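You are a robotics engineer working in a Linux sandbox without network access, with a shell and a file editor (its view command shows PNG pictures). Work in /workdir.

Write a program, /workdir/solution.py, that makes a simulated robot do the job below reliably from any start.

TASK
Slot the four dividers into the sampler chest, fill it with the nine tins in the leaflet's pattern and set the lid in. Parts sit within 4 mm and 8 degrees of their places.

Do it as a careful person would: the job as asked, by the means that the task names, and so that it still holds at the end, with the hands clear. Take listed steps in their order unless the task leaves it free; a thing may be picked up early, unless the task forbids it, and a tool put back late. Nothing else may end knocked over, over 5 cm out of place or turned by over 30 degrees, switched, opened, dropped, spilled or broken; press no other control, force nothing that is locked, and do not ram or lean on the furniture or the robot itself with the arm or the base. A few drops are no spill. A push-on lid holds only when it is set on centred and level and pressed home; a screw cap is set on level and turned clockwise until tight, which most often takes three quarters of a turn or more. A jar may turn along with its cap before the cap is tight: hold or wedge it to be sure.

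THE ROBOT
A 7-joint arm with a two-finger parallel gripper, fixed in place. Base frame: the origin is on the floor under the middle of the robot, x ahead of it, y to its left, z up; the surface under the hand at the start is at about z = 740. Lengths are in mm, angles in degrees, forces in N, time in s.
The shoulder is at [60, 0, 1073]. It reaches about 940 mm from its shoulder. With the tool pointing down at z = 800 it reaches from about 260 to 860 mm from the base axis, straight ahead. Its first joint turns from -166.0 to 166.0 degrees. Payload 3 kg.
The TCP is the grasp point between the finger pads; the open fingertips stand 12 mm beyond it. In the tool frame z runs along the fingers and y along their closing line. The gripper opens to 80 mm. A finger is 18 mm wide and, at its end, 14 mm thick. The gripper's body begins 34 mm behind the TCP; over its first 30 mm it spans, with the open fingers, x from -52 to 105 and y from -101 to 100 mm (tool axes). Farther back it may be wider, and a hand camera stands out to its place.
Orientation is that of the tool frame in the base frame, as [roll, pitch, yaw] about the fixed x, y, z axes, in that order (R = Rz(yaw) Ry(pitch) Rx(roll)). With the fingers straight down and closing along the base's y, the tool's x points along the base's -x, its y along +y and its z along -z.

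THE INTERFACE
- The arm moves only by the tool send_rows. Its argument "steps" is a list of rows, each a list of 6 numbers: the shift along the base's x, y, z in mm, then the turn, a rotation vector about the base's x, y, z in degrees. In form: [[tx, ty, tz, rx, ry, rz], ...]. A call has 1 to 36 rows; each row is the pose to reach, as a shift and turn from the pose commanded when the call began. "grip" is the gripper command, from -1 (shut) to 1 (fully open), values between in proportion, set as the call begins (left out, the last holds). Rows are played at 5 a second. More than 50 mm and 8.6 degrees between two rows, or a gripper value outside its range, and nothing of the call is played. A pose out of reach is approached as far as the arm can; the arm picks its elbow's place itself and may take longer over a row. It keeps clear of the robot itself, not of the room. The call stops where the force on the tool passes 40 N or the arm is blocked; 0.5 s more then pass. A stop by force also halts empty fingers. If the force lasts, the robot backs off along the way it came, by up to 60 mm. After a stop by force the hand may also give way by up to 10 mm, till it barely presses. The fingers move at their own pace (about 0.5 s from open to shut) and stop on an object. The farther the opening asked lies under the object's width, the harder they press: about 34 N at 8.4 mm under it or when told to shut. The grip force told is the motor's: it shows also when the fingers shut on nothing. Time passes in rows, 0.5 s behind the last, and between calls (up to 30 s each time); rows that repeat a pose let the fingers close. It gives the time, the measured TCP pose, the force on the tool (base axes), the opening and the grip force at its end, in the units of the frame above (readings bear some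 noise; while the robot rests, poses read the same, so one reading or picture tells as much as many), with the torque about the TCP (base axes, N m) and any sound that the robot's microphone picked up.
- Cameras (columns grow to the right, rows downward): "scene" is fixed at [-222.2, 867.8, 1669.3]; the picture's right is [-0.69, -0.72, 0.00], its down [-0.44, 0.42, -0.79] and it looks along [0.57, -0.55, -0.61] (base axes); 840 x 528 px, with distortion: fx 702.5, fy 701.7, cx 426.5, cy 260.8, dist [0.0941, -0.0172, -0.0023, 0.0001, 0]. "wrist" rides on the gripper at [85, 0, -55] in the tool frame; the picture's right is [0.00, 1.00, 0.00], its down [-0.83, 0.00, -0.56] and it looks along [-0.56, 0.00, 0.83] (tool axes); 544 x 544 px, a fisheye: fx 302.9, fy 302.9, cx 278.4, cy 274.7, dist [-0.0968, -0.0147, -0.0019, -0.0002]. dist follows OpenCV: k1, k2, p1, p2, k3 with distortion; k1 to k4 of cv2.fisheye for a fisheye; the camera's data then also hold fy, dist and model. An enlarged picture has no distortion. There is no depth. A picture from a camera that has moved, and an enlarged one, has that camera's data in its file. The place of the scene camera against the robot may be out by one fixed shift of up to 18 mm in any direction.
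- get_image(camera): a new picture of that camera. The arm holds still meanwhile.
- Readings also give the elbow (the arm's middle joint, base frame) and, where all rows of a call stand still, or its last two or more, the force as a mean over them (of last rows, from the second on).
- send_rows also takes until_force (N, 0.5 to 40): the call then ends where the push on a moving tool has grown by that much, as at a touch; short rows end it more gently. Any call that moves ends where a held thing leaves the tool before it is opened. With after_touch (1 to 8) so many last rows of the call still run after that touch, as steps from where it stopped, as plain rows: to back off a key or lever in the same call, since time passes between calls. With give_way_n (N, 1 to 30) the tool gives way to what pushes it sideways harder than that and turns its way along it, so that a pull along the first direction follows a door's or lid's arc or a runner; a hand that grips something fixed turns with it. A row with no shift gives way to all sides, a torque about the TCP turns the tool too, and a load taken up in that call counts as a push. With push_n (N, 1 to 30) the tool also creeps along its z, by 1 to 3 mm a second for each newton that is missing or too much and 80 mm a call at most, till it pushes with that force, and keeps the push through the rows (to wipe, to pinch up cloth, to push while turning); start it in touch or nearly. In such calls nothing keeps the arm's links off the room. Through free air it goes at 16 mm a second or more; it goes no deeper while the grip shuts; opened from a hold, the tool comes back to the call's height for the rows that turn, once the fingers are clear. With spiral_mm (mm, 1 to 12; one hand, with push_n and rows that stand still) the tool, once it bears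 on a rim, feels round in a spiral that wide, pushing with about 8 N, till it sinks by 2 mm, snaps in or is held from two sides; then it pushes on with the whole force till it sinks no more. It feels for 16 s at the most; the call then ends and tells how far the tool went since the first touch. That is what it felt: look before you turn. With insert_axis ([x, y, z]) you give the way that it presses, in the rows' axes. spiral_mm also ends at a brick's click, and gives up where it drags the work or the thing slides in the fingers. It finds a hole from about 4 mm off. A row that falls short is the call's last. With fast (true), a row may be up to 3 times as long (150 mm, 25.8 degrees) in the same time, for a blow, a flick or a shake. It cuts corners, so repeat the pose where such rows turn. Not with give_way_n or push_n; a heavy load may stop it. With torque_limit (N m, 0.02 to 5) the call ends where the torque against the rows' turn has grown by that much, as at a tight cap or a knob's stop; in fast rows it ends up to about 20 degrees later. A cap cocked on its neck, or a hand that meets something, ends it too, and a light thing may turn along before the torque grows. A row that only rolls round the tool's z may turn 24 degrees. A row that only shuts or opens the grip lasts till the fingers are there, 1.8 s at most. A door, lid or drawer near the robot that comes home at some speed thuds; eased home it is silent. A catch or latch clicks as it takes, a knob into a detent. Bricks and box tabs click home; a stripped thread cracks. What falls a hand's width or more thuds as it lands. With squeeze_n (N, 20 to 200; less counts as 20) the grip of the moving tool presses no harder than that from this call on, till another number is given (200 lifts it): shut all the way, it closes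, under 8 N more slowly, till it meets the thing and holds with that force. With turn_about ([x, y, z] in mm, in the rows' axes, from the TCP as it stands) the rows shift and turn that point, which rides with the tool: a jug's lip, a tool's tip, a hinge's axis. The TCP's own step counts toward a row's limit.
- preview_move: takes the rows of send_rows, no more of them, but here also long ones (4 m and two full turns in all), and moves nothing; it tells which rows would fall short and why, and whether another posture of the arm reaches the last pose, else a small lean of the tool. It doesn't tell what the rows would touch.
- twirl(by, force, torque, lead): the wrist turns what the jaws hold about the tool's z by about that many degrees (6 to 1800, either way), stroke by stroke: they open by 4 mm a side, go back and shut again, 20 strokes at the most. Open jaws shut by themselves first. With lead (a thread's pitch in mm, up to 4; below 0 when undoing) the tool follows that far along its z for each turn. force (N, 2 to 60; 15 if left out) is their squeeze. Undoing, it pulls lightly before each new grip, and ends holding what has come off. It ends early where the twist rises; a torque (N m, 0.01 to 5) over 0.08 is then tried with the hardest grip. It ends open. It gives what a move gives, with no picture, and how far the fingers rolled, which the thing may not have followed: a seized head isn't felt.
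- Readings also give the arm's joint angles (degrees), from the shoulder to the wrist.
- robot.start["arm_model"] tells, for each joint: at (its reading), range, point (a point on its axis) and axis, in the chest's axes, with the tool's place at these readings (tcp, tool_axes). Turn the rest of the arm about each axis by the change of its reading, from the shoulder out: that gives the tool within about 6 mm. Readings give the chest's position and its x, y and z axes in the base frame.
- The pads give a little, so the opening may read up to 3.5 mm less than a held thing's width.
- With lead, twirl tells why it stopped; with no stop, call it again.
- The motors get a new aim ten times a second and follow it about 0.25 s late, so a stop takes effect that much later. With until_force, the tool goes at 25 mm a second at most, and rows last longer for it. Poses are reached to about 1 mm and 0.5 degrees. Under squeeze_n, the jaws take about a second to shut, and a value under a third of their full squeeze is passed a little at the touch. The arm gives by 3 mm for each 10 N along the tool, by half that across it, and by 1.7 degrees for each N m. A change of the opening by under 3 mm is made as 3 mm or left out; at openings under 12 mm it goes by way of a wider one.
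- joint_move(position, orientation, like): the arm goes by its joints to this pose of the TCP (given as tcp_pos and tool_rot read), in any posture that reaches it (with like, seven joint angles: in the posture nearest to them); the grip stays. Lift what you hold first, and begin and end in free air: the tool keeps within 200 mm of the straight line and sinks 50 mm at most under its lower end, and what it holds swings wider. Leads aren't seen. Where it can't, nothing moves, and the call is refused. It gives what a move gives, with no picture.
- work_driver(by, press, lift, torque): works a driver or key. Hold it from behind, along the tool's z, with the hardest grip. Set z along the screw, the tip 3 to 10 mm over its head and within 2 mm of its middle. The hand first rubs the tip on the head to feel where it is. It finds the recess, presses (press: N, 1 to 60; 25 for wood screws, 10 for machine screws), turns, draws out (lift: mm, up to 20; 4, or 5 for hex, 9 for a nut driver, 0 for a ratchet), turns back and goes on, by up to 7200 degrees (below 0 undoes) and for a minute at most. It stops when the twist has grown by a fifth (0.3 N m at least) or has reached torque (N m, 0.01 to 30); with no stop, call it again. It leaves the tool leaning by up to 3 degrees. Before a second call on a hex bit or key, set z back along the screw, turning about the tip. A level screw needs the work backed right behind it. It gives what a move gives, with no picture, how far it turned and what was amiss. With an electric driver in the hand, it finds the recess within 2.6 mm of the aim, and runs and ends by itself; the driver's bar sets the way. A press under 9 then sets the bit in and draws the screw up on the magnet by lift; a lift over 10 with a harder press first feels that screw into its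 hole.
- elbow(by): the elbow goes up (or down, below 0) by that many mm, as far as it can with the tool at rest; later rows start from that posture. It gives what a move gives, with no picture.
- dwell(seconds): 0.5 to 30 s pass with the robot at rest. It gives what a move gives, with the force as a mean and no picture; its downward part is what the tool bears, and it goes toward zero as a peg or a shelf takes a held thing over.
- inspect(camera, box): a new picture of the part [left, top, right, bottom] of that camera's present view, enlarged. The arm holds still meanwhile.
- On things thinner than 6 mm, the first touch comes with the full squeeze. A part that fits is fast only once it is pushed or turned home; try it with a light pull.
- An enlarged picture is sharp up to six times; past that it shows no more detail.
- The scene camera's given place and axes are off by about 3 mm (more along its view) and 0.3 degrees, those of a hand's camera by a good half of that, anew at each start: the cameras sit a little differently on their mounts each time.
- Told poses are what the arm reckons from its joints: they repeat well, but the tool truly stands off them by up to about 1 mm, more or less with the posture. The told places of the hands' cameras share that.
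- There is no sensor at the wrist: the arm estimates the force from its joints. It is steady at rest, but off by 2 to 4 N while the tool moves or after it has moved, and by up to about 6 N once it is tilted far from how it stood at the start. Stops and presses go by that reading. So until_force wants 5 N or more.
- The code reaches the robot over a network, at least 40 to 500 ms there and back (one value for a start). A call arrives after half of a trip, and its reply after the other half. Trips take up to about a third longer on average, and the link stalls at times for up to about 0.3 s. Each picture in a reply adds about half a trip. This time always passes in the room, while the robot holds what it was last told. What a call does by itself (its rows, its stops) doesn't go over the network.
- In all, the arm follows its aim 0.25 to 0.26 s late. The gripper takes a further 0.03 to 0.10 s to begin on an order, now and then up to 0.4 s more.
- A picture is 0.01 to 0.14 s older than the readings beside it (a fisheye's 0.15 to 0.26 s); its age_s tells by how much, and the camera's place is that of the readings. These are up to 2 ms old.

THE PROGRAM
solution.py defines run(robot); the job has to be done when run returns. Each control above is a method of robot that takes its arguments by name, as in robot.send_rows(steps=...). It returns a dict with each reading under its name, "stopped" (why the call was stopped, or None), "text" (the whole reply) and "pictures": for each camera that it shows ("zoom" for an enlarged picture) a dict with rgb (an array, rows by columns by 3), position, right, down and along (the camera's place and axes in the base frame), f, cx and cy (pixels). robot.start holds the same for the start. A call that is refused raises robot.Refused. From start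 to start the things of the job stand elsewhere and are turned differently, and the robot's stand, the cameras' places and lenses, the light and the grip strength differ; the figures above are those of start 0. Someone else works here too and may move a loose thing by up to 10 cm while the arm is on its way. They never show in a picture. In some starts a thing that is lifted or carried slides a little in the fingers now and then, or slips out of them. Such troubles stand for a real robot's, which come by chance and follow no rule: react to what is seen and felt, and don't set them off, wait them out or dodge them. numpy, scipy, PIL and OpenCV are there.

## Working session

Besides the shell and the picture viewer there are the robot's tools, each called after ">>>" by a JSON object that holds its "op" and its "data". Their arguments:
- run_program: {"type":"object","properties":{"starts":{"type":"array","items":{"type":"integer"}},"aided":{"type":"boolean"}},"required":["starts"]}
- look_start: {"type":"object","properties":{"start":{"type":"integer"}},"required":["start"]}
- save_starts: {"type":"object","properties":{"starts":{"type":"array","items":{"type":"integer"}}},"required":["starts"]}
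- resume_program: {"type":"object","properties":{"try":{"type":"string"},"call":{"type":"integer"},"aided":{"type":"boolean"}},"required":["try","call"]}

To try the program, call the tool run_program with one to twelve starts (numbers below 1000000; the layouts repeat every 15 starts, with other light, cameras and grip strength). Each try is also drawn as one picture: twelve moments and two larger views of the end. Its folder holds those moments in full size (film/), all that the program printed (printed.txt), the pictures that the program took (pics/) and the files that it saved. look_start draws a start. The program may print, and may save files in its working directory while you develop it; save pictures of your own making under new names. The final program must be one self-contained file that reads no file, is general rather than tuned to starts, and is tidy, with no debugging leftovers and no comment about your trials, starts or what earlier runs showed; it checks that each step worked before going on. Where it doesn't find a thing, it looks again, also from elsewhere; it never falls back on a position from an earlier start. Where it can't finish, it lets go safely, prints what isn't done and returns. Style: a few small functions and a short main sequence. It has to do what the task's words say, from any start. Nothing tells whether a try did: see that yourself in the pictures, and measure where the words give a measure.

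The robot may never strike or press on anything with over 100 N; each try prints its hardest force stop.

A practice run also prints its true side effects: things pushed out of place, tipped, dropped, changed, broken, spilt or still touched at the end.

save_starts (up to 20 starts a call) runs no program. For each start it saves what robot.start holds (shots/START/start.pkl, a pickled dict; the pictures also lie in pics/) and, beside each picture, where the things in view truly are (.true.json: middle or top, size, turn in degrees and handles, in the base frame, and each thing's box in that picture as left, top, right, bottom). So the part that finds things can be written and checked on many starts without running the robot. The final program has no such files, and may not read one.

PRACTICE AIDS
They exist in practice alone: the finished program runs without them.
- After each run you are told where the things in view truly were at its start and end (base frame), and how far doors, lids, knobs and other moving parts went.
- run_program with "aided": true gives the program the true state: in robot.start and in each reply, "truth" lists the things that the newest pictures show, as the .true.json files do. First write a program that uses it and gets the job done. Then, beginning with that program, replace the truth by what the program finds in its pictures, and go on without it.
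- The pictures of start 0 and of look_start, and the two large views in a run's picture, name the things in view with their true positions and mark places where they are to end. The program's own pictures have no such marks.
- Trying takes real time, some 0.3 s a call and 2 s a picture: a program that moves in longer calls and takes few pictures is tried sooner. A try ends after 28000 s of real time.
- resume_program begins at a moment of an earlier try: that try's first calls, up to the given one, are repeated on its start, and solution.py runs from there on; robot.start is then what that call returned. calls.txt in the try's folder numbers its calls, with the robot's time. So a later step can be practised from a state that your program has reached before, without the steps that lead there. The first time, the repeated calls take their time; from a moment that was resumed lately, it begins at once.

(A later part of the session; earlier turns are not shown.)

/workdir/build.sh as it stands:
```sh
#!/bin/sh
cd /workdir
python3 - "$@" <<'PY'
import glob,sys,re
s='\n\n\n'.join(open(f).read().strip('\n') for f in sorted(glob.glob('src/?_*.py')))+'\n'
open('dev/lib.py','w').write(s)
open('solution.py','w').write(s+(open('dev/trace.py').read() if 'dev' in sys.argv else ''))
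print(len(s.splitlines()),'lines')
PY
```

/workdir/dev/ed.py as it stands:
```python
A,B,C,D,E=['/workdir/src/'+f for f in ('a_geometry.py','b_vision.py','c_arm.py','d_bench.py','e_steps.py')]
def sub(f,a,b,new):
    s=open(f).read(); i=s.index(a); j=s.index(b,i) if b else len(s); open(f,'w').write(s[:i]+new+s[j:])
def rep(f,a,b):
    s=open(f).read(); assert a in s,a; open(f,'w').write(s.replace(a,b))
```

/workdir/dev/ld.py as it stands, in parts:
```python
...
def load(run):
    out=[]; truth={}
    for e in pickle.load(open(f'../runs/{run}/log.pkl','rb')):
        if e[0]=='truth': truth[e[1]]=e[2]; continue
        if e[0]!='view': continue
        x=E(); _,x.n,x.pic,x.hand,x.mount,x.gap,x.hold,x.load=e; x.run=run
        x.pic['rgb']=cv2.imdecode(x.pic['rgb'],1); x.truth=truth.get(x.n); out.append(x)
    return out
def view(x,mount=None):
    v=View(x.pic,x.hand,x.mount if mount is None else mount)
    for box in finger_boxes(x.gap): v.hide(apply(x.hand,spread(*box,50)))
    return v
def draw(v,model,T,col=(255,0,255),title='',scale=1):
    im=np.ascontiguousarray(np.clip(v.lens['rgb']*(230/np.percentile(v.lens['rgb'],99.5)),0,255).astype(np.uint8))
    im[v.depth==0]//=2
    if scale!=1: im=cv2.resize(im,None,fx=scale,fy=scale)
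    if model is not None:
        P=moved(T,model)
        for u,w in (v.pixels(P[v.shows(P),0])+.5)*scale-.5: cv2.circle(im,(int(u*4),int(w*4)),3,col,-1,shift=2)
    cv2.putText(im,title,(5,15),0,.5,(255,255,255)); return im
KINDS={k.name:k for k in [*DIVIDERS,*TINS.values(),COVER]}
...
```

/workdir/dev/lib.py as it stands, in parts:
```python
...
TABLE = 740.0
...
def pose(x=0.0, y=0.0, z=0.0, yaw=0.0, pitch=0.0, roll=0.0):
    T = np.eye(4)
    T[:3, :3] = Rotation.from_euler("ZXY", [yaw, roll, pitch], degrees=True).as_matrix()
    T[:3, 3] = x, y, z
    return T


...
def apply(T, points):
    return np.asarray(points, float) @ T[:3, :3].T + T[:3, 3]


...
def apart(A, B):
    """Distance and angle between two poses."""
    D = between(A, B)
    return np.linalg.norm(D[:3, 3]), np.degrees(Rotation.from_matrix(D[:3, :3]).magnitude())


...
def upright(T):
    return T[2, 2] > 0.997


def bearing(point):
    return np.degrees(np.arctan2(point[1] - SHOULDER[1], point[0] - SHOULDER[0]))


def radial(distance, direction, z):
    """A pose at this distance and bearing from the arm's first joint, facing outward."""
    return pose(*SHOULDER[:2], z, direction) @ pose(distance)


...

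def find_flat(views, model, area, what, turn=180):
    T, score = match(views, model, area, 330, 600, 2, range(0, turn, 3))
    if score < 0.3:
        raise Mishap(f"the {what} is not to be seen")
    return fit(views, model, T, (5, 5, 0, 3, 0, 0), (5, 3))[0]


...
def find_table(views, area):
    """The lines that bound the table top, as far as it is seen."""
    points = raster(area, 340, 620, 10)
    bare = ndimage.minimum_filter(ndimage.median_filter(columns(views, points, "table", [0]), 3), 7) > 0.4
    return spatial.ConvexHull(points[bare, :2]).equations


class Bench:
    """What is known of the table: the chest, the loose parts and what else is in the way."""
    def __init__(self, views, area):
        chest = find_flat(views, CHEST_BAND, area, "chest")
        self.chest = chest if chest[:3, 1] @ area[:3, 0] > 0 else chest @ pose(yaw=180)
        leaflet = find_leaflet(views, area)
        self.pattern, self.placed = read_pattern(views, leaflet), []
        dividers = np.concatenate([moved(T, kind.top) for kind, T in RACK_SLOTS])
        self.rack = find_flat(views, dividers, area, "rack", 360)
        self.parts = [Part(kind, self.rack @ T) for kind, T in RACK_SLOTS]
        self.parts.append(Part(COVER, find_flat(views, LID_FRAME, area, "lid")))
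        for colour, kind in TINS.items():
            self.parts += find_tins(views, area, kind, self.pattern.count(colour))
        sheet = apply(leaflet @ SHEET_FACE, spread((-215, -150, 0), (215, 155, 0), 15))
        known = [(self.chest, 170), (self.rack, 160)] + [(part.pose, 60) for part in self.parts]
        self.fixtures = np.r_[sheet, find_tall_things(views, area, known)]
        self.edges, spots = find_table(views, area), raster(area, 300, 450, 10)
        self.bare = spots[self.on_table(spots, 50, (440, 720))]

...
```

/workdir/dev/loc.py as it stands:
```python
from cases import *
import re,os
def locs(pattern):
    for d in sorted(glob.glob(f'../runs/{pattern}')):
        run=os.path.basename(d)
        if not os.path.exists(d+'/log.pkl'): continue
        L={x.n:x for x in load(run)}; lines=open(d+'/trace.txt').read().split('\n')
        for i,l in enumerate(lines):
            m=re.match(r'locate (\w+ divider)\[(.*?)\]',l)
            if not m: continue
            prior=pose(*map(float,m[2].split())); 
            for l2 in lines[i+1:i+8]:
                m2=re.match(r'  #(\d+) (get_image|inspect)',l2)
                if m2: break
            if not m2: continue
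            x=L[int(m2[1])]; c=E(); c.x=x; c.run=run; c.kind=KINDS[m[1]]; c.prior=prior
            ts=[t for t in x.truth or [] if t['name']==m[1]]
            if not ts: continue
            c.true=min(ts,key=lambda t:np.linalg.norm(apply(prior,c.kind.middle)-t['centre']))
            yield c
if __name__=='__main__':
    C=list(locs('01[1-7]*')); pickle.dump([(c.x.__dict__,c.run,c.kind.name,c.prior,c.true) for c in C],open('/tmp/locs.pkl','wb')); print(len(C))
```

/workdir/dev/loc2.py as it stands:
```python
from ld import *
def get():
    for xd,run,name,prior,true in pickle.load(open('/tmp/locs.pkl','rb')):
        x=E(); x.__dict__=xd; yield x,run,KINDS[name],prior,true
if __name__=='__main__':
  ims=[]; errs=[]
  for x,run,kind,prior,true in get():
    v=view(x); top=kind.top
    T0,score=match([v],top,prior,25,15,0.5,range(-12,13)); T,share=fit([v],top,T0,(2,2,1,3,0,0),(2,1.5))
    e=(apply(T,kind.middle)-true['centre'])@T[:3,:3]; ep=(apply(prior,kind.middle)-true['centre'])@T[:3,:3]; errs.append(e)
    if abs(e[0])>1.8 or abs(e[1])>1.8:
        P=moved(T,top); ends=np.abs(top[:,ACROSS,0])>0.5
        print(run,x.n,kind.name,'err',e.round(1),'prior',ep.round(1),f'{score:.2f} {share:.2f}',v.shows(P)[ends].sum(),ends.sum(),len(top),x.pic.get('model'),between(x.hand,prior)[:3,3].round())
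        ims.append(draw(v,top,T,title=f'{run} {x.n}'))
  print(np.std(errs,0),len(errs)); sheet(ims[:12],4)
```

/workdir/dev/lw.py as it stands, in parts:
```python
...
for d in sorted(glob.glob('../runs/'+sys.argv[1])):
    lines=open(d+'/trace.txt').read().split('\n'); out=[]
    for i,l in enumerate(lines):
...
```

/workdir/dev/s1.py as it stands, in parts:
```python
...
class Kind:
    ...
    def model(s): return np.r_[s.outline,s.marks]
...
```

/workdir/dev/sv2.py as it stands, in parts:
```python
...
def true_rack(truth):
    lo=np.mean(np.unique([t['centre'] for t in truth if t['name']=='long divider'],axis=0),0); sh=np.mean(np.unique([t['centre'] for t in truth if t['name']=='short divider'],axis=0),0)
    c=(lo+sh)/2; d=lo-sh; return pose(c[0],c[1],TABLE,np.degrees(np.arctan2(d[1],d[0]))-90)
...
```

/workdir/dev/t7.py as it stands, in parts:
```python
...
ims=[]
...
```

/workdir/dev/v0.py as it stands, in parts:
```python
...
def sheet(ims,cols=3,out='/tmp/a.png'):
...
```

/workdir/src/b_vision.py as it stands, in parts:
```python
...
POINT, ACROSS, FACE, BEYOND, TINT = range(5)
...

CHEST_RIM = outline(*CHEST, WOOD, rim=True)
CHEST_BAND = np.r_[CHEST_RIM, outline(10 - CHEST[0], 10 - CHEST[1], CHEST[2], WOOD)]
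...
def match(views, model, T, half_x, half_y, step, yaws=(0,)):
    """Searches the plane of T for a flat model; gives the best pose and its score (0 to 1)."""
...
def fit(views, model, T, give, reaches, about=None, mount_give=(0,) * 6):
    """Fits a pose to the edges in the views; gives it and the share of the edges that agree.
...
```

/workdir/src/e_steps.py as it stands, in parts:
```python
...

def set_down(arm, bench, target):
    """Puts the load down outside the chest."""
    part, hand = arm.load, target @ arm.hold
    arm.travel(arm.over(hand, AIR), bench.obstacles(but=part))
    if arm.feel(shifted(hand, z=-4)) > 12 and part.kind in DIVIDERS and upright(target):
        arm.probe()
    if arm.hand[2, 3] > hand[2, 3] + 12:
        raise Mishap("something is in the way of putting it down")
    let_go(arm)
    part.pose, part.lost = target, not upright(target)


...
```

```bash
cd /workdir/dev; sed -i "s/locs('01\[1-7\]\*')/locs('01[1-8]*')/" loc.py; python3 loc.py; cat > loc4.py <<'EOF'
from loc2 import *
errs=[]
for x,run,kind,prior,true in get():
    v=view(x); top=kind.top; T,s0=match([v],top,prior,25,15,0.5,range(-12,13)); ends=top[np.abs(top[:, ACROSS, 0]) > 0.5]; T,s=match([v], ends, T, 25, 0.3, 0.5)
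    each=[match([v],tip,T,1,0.3,0.5)[1] for tip in np.split(ends,2)]
    T,share=fit([v],top,T,(2,2,1,3,0,0),(2,1.5))
    e=(apply(T,kind.middle)-true['centre'])@T[:3,:3]
    if np.linalg.norm(e)>5 or min(each)<.35: print(run,x.n,e.round(1),f'{s0:.2f} {s:.2f} {min(each):.2f} {share:.2f}')
    else: errs.append([*e,s0,s,min(each),share])
print(np.percentile(errs,[0,5,50,95,100],axis=0))
EOF
python3 loc4.py
```

```text
217
011_start64 174 [120.3 -92.4  14.7] 0.31 0.56 0.28 0.42
011_start64 203 [ 1.3 23.4 25. ] 0.30 0.45 0.27 0.38
011_start67 142 [  9.9 -26.4  25. ] 0.33 0.50 0.15 0.40
012_start76 56 [0.4 0.  0.5] 0.83 0.52 0.32 0.98
013_start70 121 [-6.2 -0.9  3.9] 0.78 0.78 0.83 0.93
013_start70 158 [ -6.6 -24.6  25.2] 0.33 0.75 0.79 0.46
013_start70 219 [  3.5 -25.   25. ] 0.25 0.43 0.12 0.33
013_start71 172 [-0.1 25.5 25. ] 0.31 0.44 0.09 0.37
013_start71 227 [-0.1 25.9 25. ] 0.33 0.39 0.04 0.37
013_start71 283 [ 552.6 -232.6   -5. ] 0.16 0.11 0.12 0.16
013_start73 184 [ 0.7 -0.1  0.1] 0.82 0.48 0.17 0.93
013_start73 316 [ -2.2 -25.8  25. ] 0.28 0.48 0.08 0.36
013_start73 397 [ -3.5 -24.3  25. ] 0.34 0.47 0.14 0.36
013_start73 453 [-4.2 24.8 25. ] 0.30 0.38 -0.06 0.37
013_start74 210 [ -4.  -24.7  24.9] 0.32 0.51 0.18 0.42
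013_start74 291 [-4.2 24.7 25. ] 0.32 0.50 0.21 0.42
013_start76 56 [-0.3  0.2  0.1] 0.81 0.45 0.16 0.93
013_start76 82 [ 0.1 -0.3  0.3] 0.82 0.49 0.31 0.93
013_start76 99 [-0.3  0.6  0.6] 0.80 0.52 0.35 0.97
013_start76 214 [  3.9 -24.6  25. ] 0.29 0.48 0.14 0.35
014_start76 54 [-0.9  0.8  0.4] 0.82 0.47 0.33 0.93
015_start79 87 [-17.9  30.1  -0. ] 0.16 0.33 -0.06 0.24
015_start79 212 [-102.4   -2.8   -1. ] 0.25 0.17 0.13 0.25
016_start101 69 [-0.4  0.3  0.1] 0.71 0.50 0.19 0.55
016_start91 76 [0.1 0.5 0.1] 0.80 0.50 0.26 0.93
016_start94 52 [-1.6 -0.5  0.5] 0.82 0.51 0.32 0.99
016_start94 69 [-1.5 -0.2  0.1] 0.79 0.49 0.24 0.92
016_start97 52 [-1.3 -0.6  0. ] 0.81 0.54 0.30 0.91
016_start99 69 [0.9 0.  0.1] 0.80 0.58 0.32 0.94
017_start107 62 [ 0.3 -0.   0.6] 0.61 0.43 0.29 0.75
017_start113 58 [-0.6 -0.9  0.2] 0.57 0.42 0.17 0.54
017_start113 446 [19.9 44.4 -5. ] 0.49 0.50 0.20 0.41
018_start121 18 [12.5 78.6  0. ] 0.64 0.40 0.04 0.75
018_start121 35 [-14.4  39.    0.1] 0.68 0.47 0.20 0.79
018_start121 52 [277.5 116.9   2.9] 0.67 0.40 0.01 0.74
018_start121 73 [273.  202.5   3. ] 0.72 0.43 0.03 0.78
018_start121 94 [260.3 203.5   2.9] 0.72 0.45 0.05 0.75
018_start121 115 [255.  199.3   3. ] 0.70 0.42 0.02 0.72
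018_start121 140 [246.9 205.9   3. ] 0.74 0.40 -0.00 0.79
018_start121 165 [248.  199.5   3. ] 0.68 0.41 -0.02 0.75
018_start121 188 [270.8 204.3  25. ] 0.64 0.41 0.02 0.64
018_start121 221 [270.1 203.   25. ] 0.65 0.40 0.01 0.53
018_start121 254 [266.8 203.4  25. ] 0.71 0.40 0.02 0.62
018_start124 35 [ 0.8 -0.  -0.3] 0.74 0.50 0.32 0.92
[[-1.12 -2.66 -0.53  0.46  0.51  0.38  0.51]
 [-0.66 -1.16 -0.15  0.66  0.58  0.44  0.7 ]
 [ 0.49  0.08  0.38  0.78  0.7   0.65  0.87]
 [ 1.77  1.11  0.59  0.83  0.78  0.75  0.99]
 [ 2.42  2.14  0.64  0.86  0.82  0.79  1.  ]]
```

```bash
cd /workdir; PYTHONPATH=dev python3 - <<'EOF'
from ed import *
rep(B,'''CHEST_RIM = outline''','''def ends_of(model):
    """The few samples that tell where a long, thin model lies along its x."""
    return model[np.abs(model[:, ACROSS, 0]) > 0.5]


CHEST_RIM = outline''')
rep(E,'top[np.abs(top[:, ACROSS, 0]) > 0.5]','ends_of(top)')
rep(D,'''        self.rack = find_flat(views, dividers, area, "rack", 360)
''','''        self.rack = match(views, ends_of(dividers), find_flat(views, dividers, area, "rack"), 25, 1, 1, (0, 180))[0]
''')
rep(D,'''def find_flat(views, model, area, what, turn=180):
    T, score = match(views, model, area, 330, 600, 2, range(0, turn, 3))''','''def find_flat(views, model, area, what):
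    T, score = match(views, model, area, 330, 600, 2, range(0, 180, 3))''')
EOF
./build.sh dev; cd dev; cat > sv3.py <<'EOF'
from sv2 import *
res=[]
for i,(run,views,area,truth) in enumerate(get()):
    if i%2!=int(sys.argv[1]): continue
    try: b=Bench(views,area)
    except Mishap as m: print(run,m); continue
    R=true_rack(truth); d=apart(R,b.rack); es=[]
    for p in b.parts[4:]:
        n='sampler tin' if 'tin' in p.kind.name else 'chest lid'
        es.append(min(np.linalg.norm(p.pose[:2,3]-t['centre'][:2]) for t in truth if t['name']==n))
    P=np.array([p.pose[:2,3] for p in b.parts[5:]]); sep=spatial.distance.pdist(P).min()
    pat=''.join(c[0] for c in b.pattern)
    if d[0]>7 or d[1]>2 or max(es)>8 or sep<50 or pat!='yrgryrgry': print(run,np.round(d,1),np.round(es),round(sep),pat)
    res.append([*d,max(es)])
print(np.percentile(res,[50,95,100],axis=0))
EOF
(OMP_NUM_THREADS=1 python3 sv3.py 0 > /tmp/o0 & OMP_NUM_THREADS=1 python3 sv3.py 1 > /tmp/o1; wait); cat /tmp/o0 /tmp/o1
```

```text
1300 lines
[[2.6  0.24 3.86]
 [4.27 0.49 6.99]
 [5.74 0.83 7.96]]
015_start76 a green tin is not to be seen
[[1.68 0.3  3.13]
 [3.81 0.87 4.73]
 [4.33 1.09 4.96]]
```

```bash
cd /workdir; for r in runs/00[4-9]* runs/010* runs/016* runs/018*; do n=$(grep -c -i 'left\|slip' $r/printed.txt); [ $n != 0 ] && echo "${r:5} $(grep -i 'left\|slip' $r/printed.txt | cut -d: -f1 | tr '\n' ',' | cut -c1-120)"; done; ls -d runs/00[4-9]* runs/010* runs/016* runs/018* | wc -l; cd dev; python3 ev.py 018_start120 018_start114 018_start117 | grep -v install
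```

```text
007_start33 red tin,
007_start36 long divider,
008_start33 short divider,lid,
008_start34 red tin,
008_start40 red tin,
009_start48 long divider,
009_start51 short divider,
010_start36 green tin,red tin,
010_start40 yellow tin,
016_start91 long divider,
016_start94 red tin,
016_start96 red tin,
016_start98 red tin,
018_start114 red tin,red tin,yellow tin,
018_start116 red tin,
018_start117 yellow tin,lid,
018_start120 yellow tin,green tin,
018_start123 green tin,
63
===== 018_start120
#86 pick cost 1 w50 open 68 hold [ 0 0 50 -90 0 0] entry [ 748 -122 790 -60 0 0 ] to [628 261 745 97 0 0 ]
#91 track_chest MISHAP it left the fingers | 
#91 lower_into MISHAP it left the fingers | 
#108 FOUND yellow tin s0.38 l0.31 c [721.   1. 768.] tilt 104 | err [ 1.4 -2.1 -0.8] tilt 0
#108 pick cost 18 w58 open 76 hold [ 0 13 29 -12 0 -90 ] entry [723 -1 781 55 7 14] to [ 507 554 760 -135 0 90 ]
#113 pick_up MISHAP the fingers shut to 41.6 mm | -> [723.5, -1.4, 781.7] [165.6, -7.6, -122.8] F [-0.8, 3.8, -1.3] gap 76.4 J [ -6 63 -53] 
#131 FOUND yellow tin s0.77 l0.34 c [720.   2. 769.] tilt 0 | err [-0.1  0.3  0. ] tilt 0
#133 pick cost 1 w50 open 68 hold [ 0 0 50 -90 0 0] entry [720 2 790 -33 -0 0 ] to [629 260 745 97 0 0 ]
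#151 pick cost 1 w50 open 68 hold [ 0 0 50 -90 0 0] entry [ 581 -111 790 66 0 0 ] to [637 205 745 97 0 0 ]
#169 pick cost 1 w50 open 68 hold [ 0 0 50 -90 0 0] entry [ 688 -268 790 -24 0 0 ] to [645 149 745 97 0 0 ]
#173 pick_up MISHAP it left the fingers | 
#190 FOUND green tin s0.82 l0.82 c [ 705. -274.  769.] tilt 0 | err [0.5 0.2 0. ] tilt 0
#192 pick cost 1 w50 open 68 hold [ 0 0 50 90 0 0] entry [ 704 -273 790 -22 -0 -0 ] to [645 150 745 -82 0 0 ]
#210 pick cost 1 w40 open 58 hold [ 0 0 50 180 0 0] entry [ 552 -199 790 -73 0 0 ] to [583 255 745 -82 0 0 ]
#228 pick cost 1 w50 open 68 hold [ 0 0 50 -90 0 0] entry [657 -43 790 -76 0 0 ] to [591 199 745 97 0 0 ]
#246 pick cost 1 w50 open 68 hold [ 0 0 51 -90 12 0 ] entry [451 -35 791 39 12 0 ] to [599 143 745 97 0 0 ]
#264 pick cost 0 w40 open 58 hold [ 0 0 50 180 0 0] entry [ 576 -282 790 -25 0 0 ] to [537 248 745 -82 0 0 ]
#282 pick cost 1 w50 open 68 hold [ 0 0 50 -90 0 0] entry [565 36 790 -50 0 0 ] to [545 192 745 97 0 0 ]
#300 pick cost 1 w40 open 58 hold [ 0 0 50 180 0 0] entry [767 94 790 175 0 0 ] to [553 136 745 -82 0 0 ]
#318 pick cost 2 w25 open 43 hold [ 0 0 24 60 22 -0 ] entry [ 724 470 764 -166 22 0 ] to [591 199 806 -82 0 0 ]
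===== 018_start114
#86 pick cost 1 w50 open 68 hold [ 0 0 50 -90 0 0] entry [457 199 790 -23 0 0 ] to [304 706 745 142 0 0 ]
#90 pick_up MISHAP the fingers shut to 0.0 mm | -> [457.5, 198.9, 789.9] [179.8, -0.1, 156.2] F [-0.4, -0.1, 0.6] gap 68.0 J [ 6 14 45] 
#108 FOUND yellow tin s0.86 l0.71 c [492. 127. 769.] tilt 0 | err [-0.1  0.3  0. ] tilt 0
#110 pick cost 1 w40 open 58 hold [ 0 0 50 180 0 0] entry [491 127 790 71 -0 -0 ] to [304 706 745 -37 0 0 ]
#128 pick cost 0 w50 open 68 hold [ 0 0 50 -90 0 0] entry [599 219 790 5 0 0 ] to [349 672 745 142 0 0 ]
#132 pick_up MISHAP it left the fingers | 
#149 FOUND red tin s0.57 l0.64 c [580. 196. 769.] tilt 0 | err [-0.7  1.4  0. ] tilt 0
#151 pick cost 0 w50 open 68 hold [ 0 0 50 90 0 0] entry [581 195 790 11 0 0 ] to [349 672 745 -37 0 0 ]
#169 pick cost 1 w50 open 68 hold [ 0 0 50 -90 0 0] entry [349 377 790 32 0 0 ] to [395 638 745 142 0 0 ]
#187 pick cost 1 w40 open 58 hold [ 0 0 50 -0 0 0] entry [597 368 790 24 0 0 ] to [277 669 745 142 0 0 ]
#192 track_chest MISHAP it left the fingers | 
#192 lower_into MISHAP it left the fingers | 
#209 FOUND red tin s0.87 l0.83 c [604. 372. 760.] tilt 90 | err [-0.6  0.3  0. ] tilt 90
#209 pick cost 22 w50 open 76 hold [ 0 -23 29 -90 52 0] entry [604 372 783 114 -38 -0 ] to [521 158 740 90 0 0 ]
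#220 pick cost 0 w50 open 68 hold [ 0 0 50 -90 0 0] entry [523 158 790 -0 0 0 ] to [275 671 745 142 0 0 ]
#238 pick cost 1 w40 open 58 hold [ 0 0 50 -0 0 0] entry [711 283 790 50 0 0 ] to [322 635 745 142 0 0 ]
#243 track_chest MISHAP it left the fingers | 
#243 lower_into MISHAP it left the fingers | 
#260 FOUND yellow tin s0.88 l0.71 c [661. 377. 769.] tilt 0 | err [-0.   0.7  0. ] tilt 0
#262 pick cost 1 w40 open 58 hold [ 0 0 50 -0 0 0] entry [660 376 790 69 0 -0 ] to [322 635 745 142 0 0 ]
#280 pick cost 1 w40 open 58 hold [ 0 0 50 -0 0 0] entry [443 370 790 47 0 0 ] to [367 601 745 142 0 0 ]
#298 pick cost 1 w50 open 68 hold [ 0 0 50 -90 0 0] entry [409 482 790 -12 0 0 ] to [248 632 745 142 0 0 ]
#316 pick cost 2 w50 open 68 hold [ 0 0 51 -90 -12 0 ] entry [526 553 791 72 -12 0 ] to [293 598 745 142 0 0 ]
#334 pick cost 1 w50 open 68 hold [ 0 0 50 90 0 0] entry [219 512 790 119 0 0 ] to [339 564 745 -37 0 0 ]
#352 pick cost 3 w25 open 43 hold [ 0 0 24 30 30 0 ] entry [ 147 839 764 -112 30 0 ] to [322 635 806 -37 0 0 ]
===== 018_start117
#86 pick cost 1 w50 open 68 hold [ 0 0 50 -90 0 0] entry [314 432 790 20 0 0 ] to [506 590 745 122 0 0 ]
#90 pick_up MISHAP the fingers shut to 0.0 mm | -> [314.9, 432.0, 790.0] [179.9, 0.0, -159.7] F [0.4, -0.8, 2.7] gap 68.0 J [-16 21 51] 
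#108 FOUND yellow tin s0.80 l0.76 c [235. 382. 769.] tilt 0 | err [ 0.8 -0.4  0. ] tilt 0
#110 pick cost 1 w50 open 68 hold [ 0 0 50 -90 0 0] entry [234 381 790 21 0 0 ] to [508 590 745 121 0 0 ]
#128 pick cost 1 w50 open 68 hold [ 0 0 50 -90 0 0] entry [736 357 790 8 0 0 ] to [537 542 745 122 0 0 ]
#146 pick cost 1 w50 open 68 hold [ 0 0 50 90 0 0] entry [771 91 790 116 0 0 ] to [566 494 745 -58 0 0 ]
#164 pick cost 1 w40 open 58 hold [ 0 0 50 -0 0 0] entry [569 252 790 29 0 0 ] to [467 565 745 121 0 0 ]
#182 pick cost 1 w40 open 58 hold [ 0 0 50 -0 0 0] entry [577 134 790 3 0 0 ] to [497 517 745 121 0 0 ]
#186 pick_up MISHAP it left the fingers | 
#203 FOUND yellow tin s0.80 l0.75 c [627. 139. 765.] tilt 90 | err [ 0.1 -0.2  0. ] tilt 90
#203 pick cost 16 w40 open 58 hold [-17 0 29 -0 -90 0] entry [627 138 782 32 -0 0 ] to [704 20 765 -90 90 0 ]
#229 FOUND yellow tin s0.83 l0.97 c [705.  -9. 765.] tilt 90 | err [0.4 0.1 0. ] tilt 90
#229 pick cost 5 w40 open 58 hold [-16 0 52 -0 -30 0 ] entry [705 -32 781 -90 60 -0 ] to [498 517 745 121 0 0 ]
#247 pick cost 1 w50 open 68 hold [ 0 0 50 90 0 0] entry [452 290 790 92 0 0 ] to [527 469 745 -58 0 0 ]
#265 pick cost 1 w50 open 68 hold [ 0 0 50 -90 0 0] entry [754 245 790 -30 0 0 ] to [428 540 745 121 0 0 ]
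#283 pick cost 1 w50 open 68 hold [ 0 0 50 -90 0 0] entry [555 353 790 -27 0 0 ] to [458 493 745 121 0 0 ]
#301 pick cost 0 w40 open 58 hold [ 0 0 50 -0 0 0] entry [678 173 790 20 0 0 ] to [487 445 745 121 0 0 ]
#319 pick cost 1 w25 open 43 hold [ 0 0 23 120 12 0 ] entry [ 331 736 763 -169 12 0 ] to [497 518 806 -58 0 0 ]
#323 pick_up MISHAP it left the fingers | 
#341 FOUND lid s0.98 l3.19 c [332. 738. 755.] tilt 0 | err [ 0.2 -0.2  0. ] tilt 0
#343 pick cost 1 w25 open 43 hold [ 0 0 23 120 12 0 ] entry [ 331 737 763 -168 12 0 ] to [498 515 806 -58 0 0 ]
```

```bash
cd /workdir/dev; cat u7.py; cat inject.py; cat ../inj.sh; grep -l "no grip" ../runs/01[4-7]*/printed.txt | xargs grep -c "no grip"
```

```text
"""offline planner on the found poses"""
from cases import *
def N(T): return str(numbers(T).round().astype(int)).replace('  ',' ')
import warnings; warnings.filterwarnings('ignore')
for d in sorted(glob.glob('../runs/'+sys.argv[1])):
    run=os.path.basename(d); log=pickle.load(open(d+'/log.pkl','rb')); k=0
    for e in log:
        if e[0]=='lost': lost=e
        if e[0]!='found' or sys.argv[2] not in e[2]: continue
        _,m,name,T=e; kind=KINDS[name]; b=Bench.__new__(Bench)
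        if upright(T) or (k:=k+1)>int(sys.argv[3]): continue
        b.chest,b.rack,placed,parts,b.fixtures,b.bare=pickle.loads(lost[6]); b.placed=[(KINDS[n],s) for n,s in placed]; b.parts=[Part(KINDS[n],P) for n,P in parts]
        p=Part(kind,T); b.parts.append(p); seat=between(b.chest,lost[5][0][0]); seat=pose(*seat[:2,3].round(),seat[2,3],round(heading(seat)/90)*90) if 0 else [s for kk,s in assembly_steps(['red']*9)][len(placed) if name!='lid' else -1]
        print(run[-2:],m,name,N(T))
        for _ in range(4):
            t0=time.time(); mv=next_move(b,p,seat)
            if not mv.hold: print('   none',f'{time.time()-t0:.0f}s'); break
            print(f'   {time.time()-t0:.0f}s cost {mv.cost:.1f} w{mv.hold.width:.0f} o{mv.opening:.0f} hold',N(mv.hold.spot@mv.hold.hand),'to',N(mv.target),flush=True); p.pose=mv.target
            if in_seat(b,mv.target,seat): break


# ======== injected drops (development only)
_RNG, _DROP, _DONE = [None], [None], set()
_play = Arm.play
def _play2(s, poses, **o):
    if s.load and _DROP[0] is not None and 'until_force' not in o:
        if _DROP[0] < len(poses):
            k, _DROP[0] = _DROP[0], None
            if k: _play(s, poses[:k], **o)
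            _p('INJECT', _show(s.held()))
            part = s.load; s.load = None
            _play(s, poses[k:k + 2], grip=min((s.gap + 5) / 40 - 1, 1))
            _play(s, [s.aim], grip=-1)
            s.load = part
            return _play(s, poses[k + 2:k + 3] or [s.aim])
        _DROP[0] -= len(poses)
    return _play(s, poses, **o)
Arm.play = _play2
_pick = pick_up
def pick_up(arm, bench, part, move):
    _DROP[0] = None
    if id(part) not in _DONE and _RNG[0].random() < CHANCES[part.kind.name.split()[-1]]:
        _DONE.add(id(part)); _DROP[0] = int(_RNG[0].integers(*ROWS))
    return _pick(arm, bench, part, move)
_steps = assembly_steps
def assembly_steps(p): return [s for k, s in enumerate(_steps(p)) if k in STEPS]
_run0 = run
def run(robot):
    _RNG[0] = np.random.default_rng(int(abs(robot.start["pictures"]["scene"]["position"][0]) * 10))
    _run0(robot)
OFFSET = 0
_lower, _track, _OFF = lower_into, track_chest, [None]
def lower_into(arm, bench, seat):
    a = _RNG[0].uniform(0, 6.28); _OFF[0] = pose(OFFSET * np.cos(a), OFFSET * np.sin(a))
    return _lower(arm, bench, seat)
def track_chest(arm, bench, yaw):
    _track(arm, bench, yaw)
    if _OFF[0] is not None and OFFSET:
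        _p('INJECT offset', _OFF[0][:2, 3]); bench.chest = bench.chest @ _OFF[0]; _OFF[0] = None
#!/bin/sh
# inj.sh "CHANCES=...; ROWS=...; STEPS=..."
cd /workdir; ./build.sh dev; cat dev/inject.py >> solution.py; echo "$1" >> solution.py; python3 -c "import ast;ast.parse(open('solution.py').read())"
../runs/015_start76/printed.txt:1
../runs/015_start77/printed.txt:13
../runs/017_start103/printed.txt:11
../runs/017_start106/printed.txt:10
../runs/017_start107/printed.txt:13
../runs/017_start113/printed.txt:1
```

```bash
cd /workdir/dev; cat > dr.py <<'EOF'
"""collects the found poses of dividers that are not upright, with their bench"""
from cases import *
import warnings; warnings.filterwarnings('ignore')
out=[]; ims=[]
for d in sorted(glob.glob('../runs/01[457]*')):
    run=os.path.basename(d); log=pickle.load(open(d+'/log.pkl','rb')); L=load(run); last=None
    edges=find_table([view(x) for x in L[:4]],radial(640,bearing(L[1].hand[:3,3])+11,TABLE))
    for e in log:
        if e[0]=='lost': lost=e
        if e[0]!='found' or 'divider' not in e[2]: continue
        _,m,name,T=e; kind=KINDS[name]
        if upright(T) or (last is not None and np.linalg.norm(apply(T,kind.middle)-last)<15): continue
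        last=apply(T,kind.middle); x=[x for x in L if x.n<=m][-3]
        ts=[t for y in [x for x in L if x.n<=m][-4:] for t in y.truth or [] if t['name']==name]
        if not ts or min(np.linalg.norm(last-t['centre']) for t in ts)>8 or abs(T[2,0])>.9: continue
        out.append((run,m,name,T,lost[6],edges))
        im=cv2.resize(draw(view(x),kind.outline,T),(300,300),interpolation=cv2.INTER_AREA); cv2.putText(im,f'{len(out)-1} {run[9:]} #{m}',(5,15),0,.5,(255,255,255)); ims.append(im)
pickle.dump(out,open('/tmp/flat.pkl','wb')); print(len(out)); sheet(ims[:35],7)
EOF
python3 dr.py
```

```text
38
```

View /tmp/a.png

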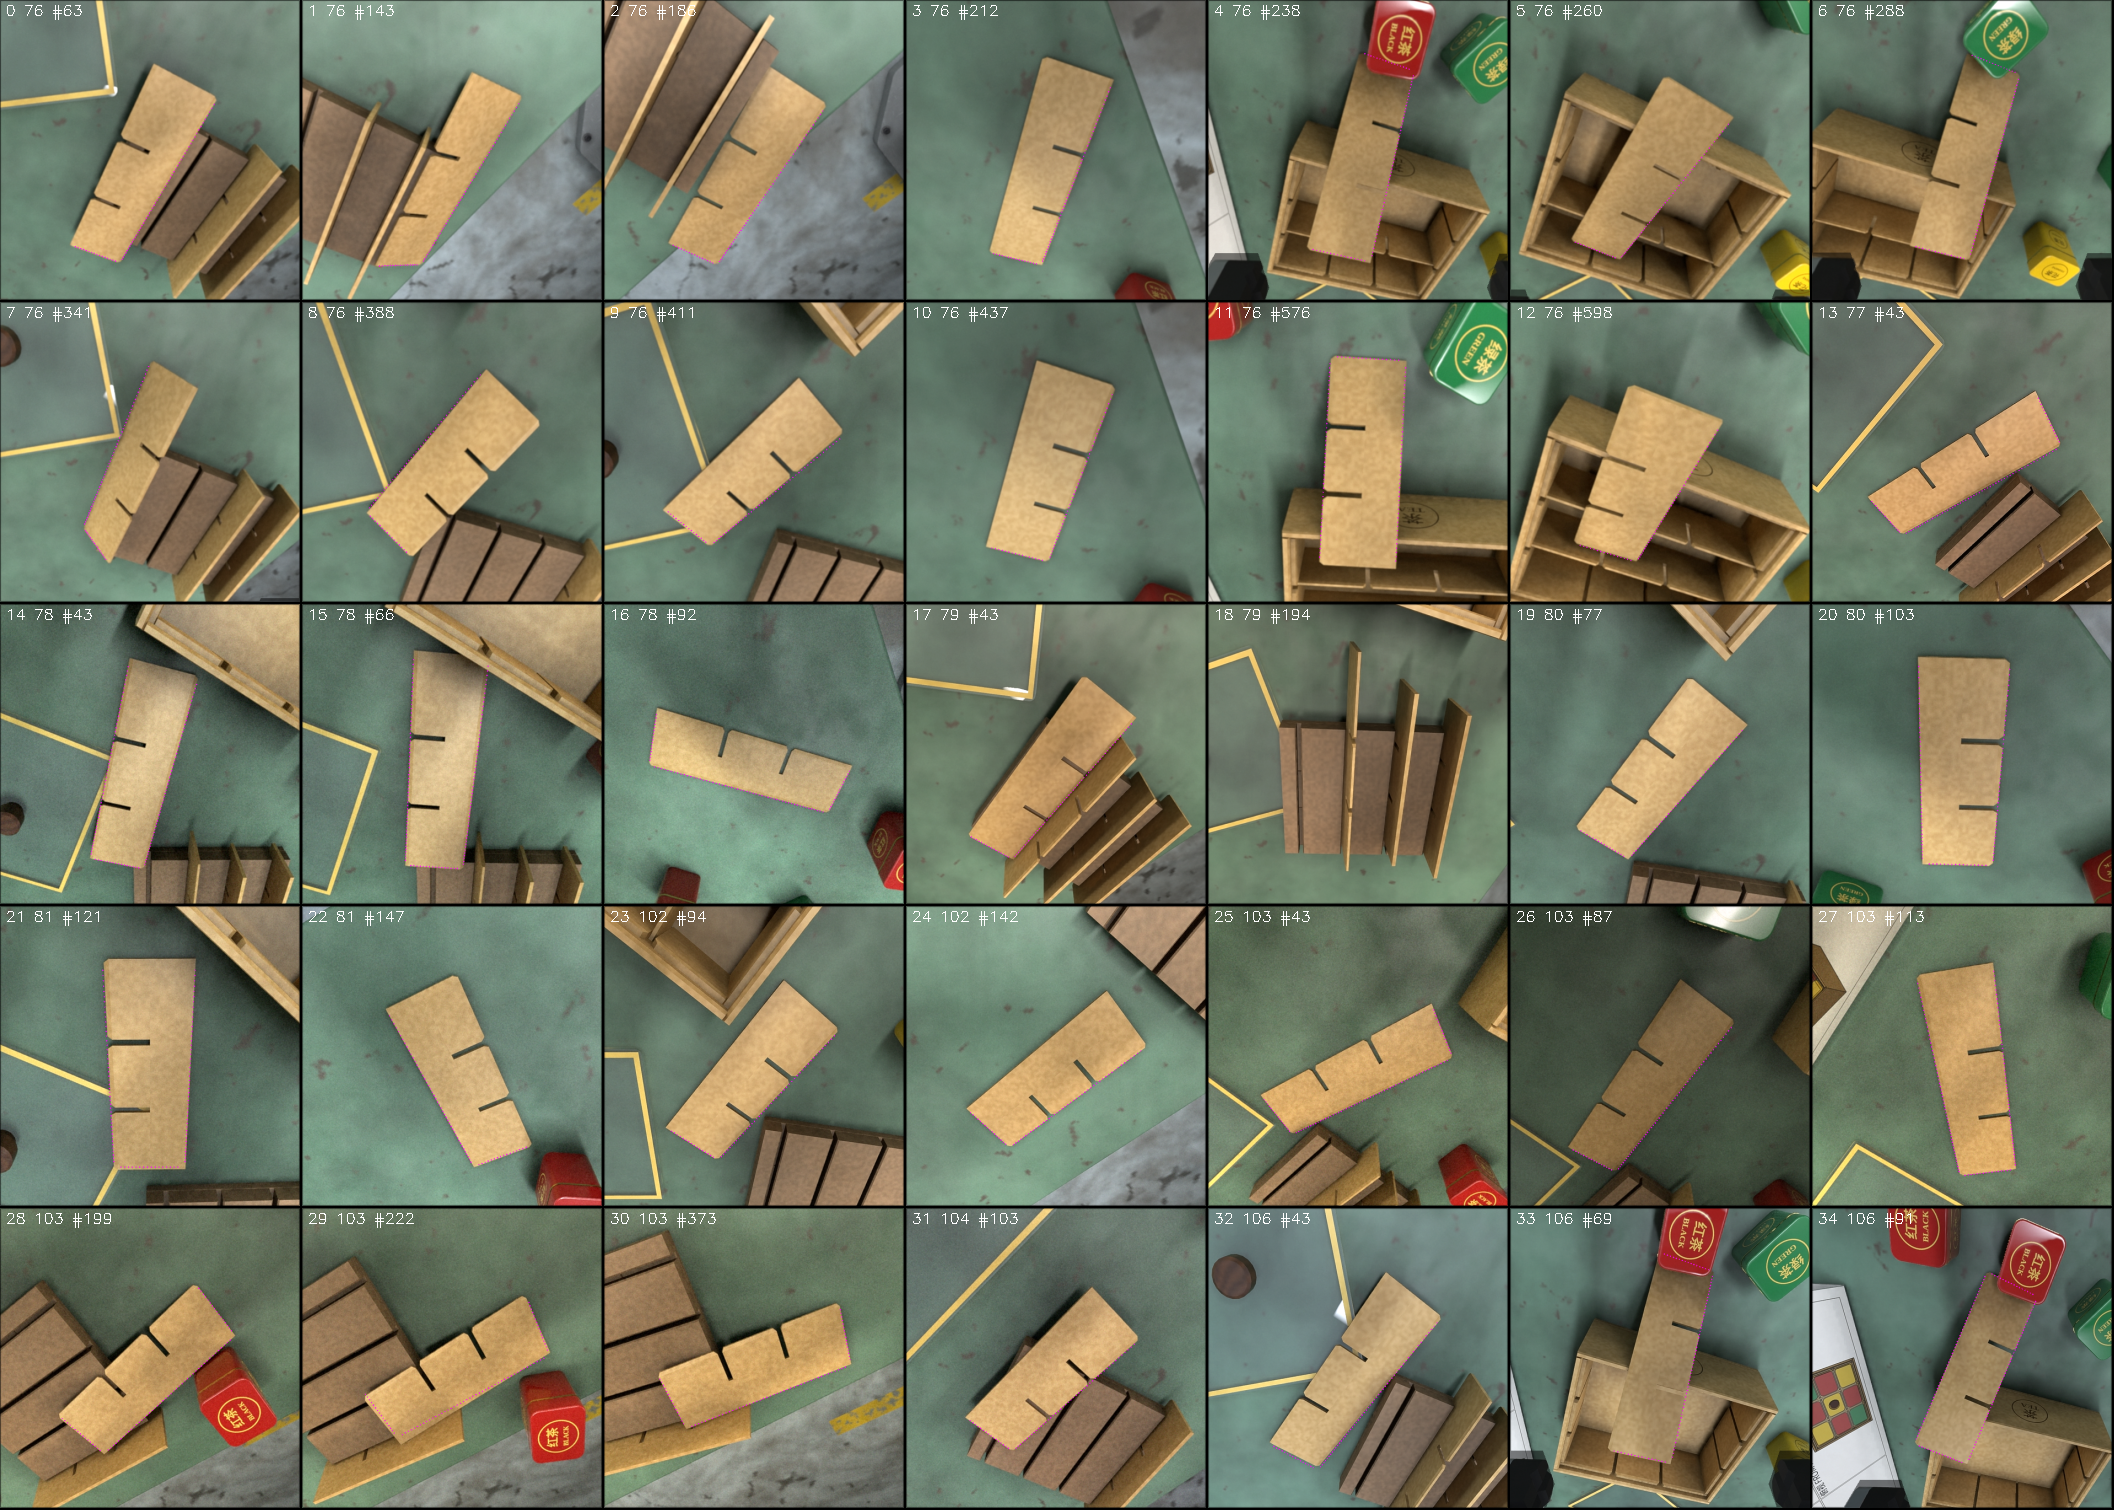

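```bash
cd /workdir/dev; cat > oe.py <<'EOF'
from cases import *
import re,warnings; warnings.filterwarnings('ignore')
for d in sorted(glob.glob('../runs/'+sys.argv[1])):
    run=os.path.basename(d); L=load(run); lines=open(d+'/trace.txt').read().split('\n'); n=0
    for i,l in enumerate(lines):
        if l.startswith('  #'): n=int(l.split()[0][1:])
        if l.startswith('install'): name=l[8:l.index('[')].strip()
        if l.startswith('pick_up'): hold=re.sub(r'\.\d*','',re.sub(' +',' ',l[l.index('hold'):l.index('entry')]))
        if l.startswith('set_down') and 'divider' in name:
            T=pose(*map(float,l[l.index('[')+1:l.index(']')].split()))
            if abs(T[2,0])<.9: continue
            c=apply(T,KINDS[name].middle); out=[]
            calls=[m for m in lines[i+1:i+8] if 'until' in m][:1]
            for x in [x for x in L if x.n>n][:8:2]:
                ts=[t for t in x.truth or [] if t['name']==name]
                if ts: t=min(ts,key=lambda t:np.linalg.norm(c-t['centre'])); out.append(f"{(t['centre']-c)@T[:3,:3]}".replace('  ',' '))
            print(run[4:],n,name[0],hold,'T' if calls and 'TOUCH' in calls[0] else '',*out)
EOF
python3 oe.py '01[457]*'
```

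```text
start76 67 l hold [ 56 -11 26 45 0 90 ]  T [-1.16 2.03 2.58] [-1.16 2.03 2.58] [-1.16 2.03 2.58] [-1.16 2.03 2.58]
start76 94 l hold [80 0 26 -0 78 0 ]  T [ 0.4 -1.89 0.3 ] [ 0.4 -1.89 0.3 ] [ 0.4 -1.89 0.3 ] [ 0.4 -1.89 0.3 ]
start76 216 l hold [ -56 11 26 -158 0 90 ]  T [27.01 6.28 0.49] [27.01 6.28 0.49] [27.01 6.28 0.49] [27.01 6.28 0.49]
start76 264 l hold [ 81 0 26 -52 0 -90 ]  T [-42.07 -94.9 -31.58] [-42.07 -94.9 -31.58] [-42.07 -94.9 -31.58] [-42.07 -94.9 -31.58]
start76 267 l hold [ 81 0 26 -52 0 -90 ]  T [-32.55  9.83 -6.92] [-32.55  9.83 -6.92] [-32.55  9.83 -6.92] [-32.55  9.83 -6.92]
start76 292 l hold [-81 0 26 112 0 -90]   [-0.26 0.93 1.73] [-0.26 0.93 1.73] [-0.26 0.93 1.73] [-0.26 0.93 1.73]
start76 441 s hold [ -46 12 26 -142 0 90 ]   [-0.2 -1.49 0.45] [-0.2 -1.49 0.45] [-0.2 -1.49 0.45] [-0.2 -1.49 0.45]
start76 490 s hold [ 46 3 26 -150 0 -90 ]   [-33.35 -36.07 -3.76] [-33.35 -36.07 -3.76] [-33.35 -36.07 -3.76] [-33.35 -36.07 -3.76]
start76 602 s hold [-66 0 26 112 0 -90]  T [-0.08 -0.63 -0.99] [-0.08 -0.63 -0.99] [-0.08 -0.63 -0.99] [-0.08 -0.63 -0.99]
start78 96 l hold [ 56 11 26 -30 0 -90 ]  T [-0.06 1.35 -0.92] [-0.06 1.35 -0.92] [-0.06 1.35 -0.92] [-0.06 1.35 -0.92]
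start79 47 l hold [-76 3 26 150 0 -90 ]  T [ 0.66 1.57 -9.12] [ 0.66 1.57 -9.12] [ 0.66 1.57 -9.12] [ 0.66 1.57 -9.12]
start80 107 s hold [ 0 -11 26 -158 0 -90 ]  T [0.1 0.77 0.38] [0.1 0.77 0.38] [0.1 0.77 0.38] [0.1 0.77 0.38]
start81 151 s hold [ 0 11 26 -150 0 90 ]   [ 0.02 0.1 -0.72] [ 0.02 0.1 -0.72] [ 0.02 0.1 -0.72] [ 0.02 0.1 -0.72]
start102 146 s hold [ 62 11 26 -30 0 -90 ]  T [ 0.38 -2.77 -0.82] [ 0.38 -2.77 -0.82] [ 0.38 -2.77 -0.82] [ 0.38 -2.77 -0.82]
start103 117 l hold [ 56 -11 26 30 0 90 ]  T [ 0.  -0.92 -1.81] [ 0.  -0.92 -1.81] [ 0.  -0.92 -1.81] [ 0.  -0.92 -1.81]
start104 107 s hold [-46 -11 26 158 0 -90 ]  T [0.72 2.15 2.42] [0.72 2.15 2.42] [0.72 2.15 2.42] [0.72 2.15 2.42]
start104 133 s hold [ 63 0 26 -90 0 -90 ]   [ 0.08 -0.66 1.85] [ 0.08 -0.66 1.85] [ 0.08 -0.66 1.85] [ 0.08 -0.66 1.85]
start106 47 l hold [ 56 -12 26 38 0 90 ]  T [-27.78 -11.76  9.99] [-27.78 -11.76  9.99] [-27.78 -11.76  9.99] [-27.78 -11.76  9.99]
```

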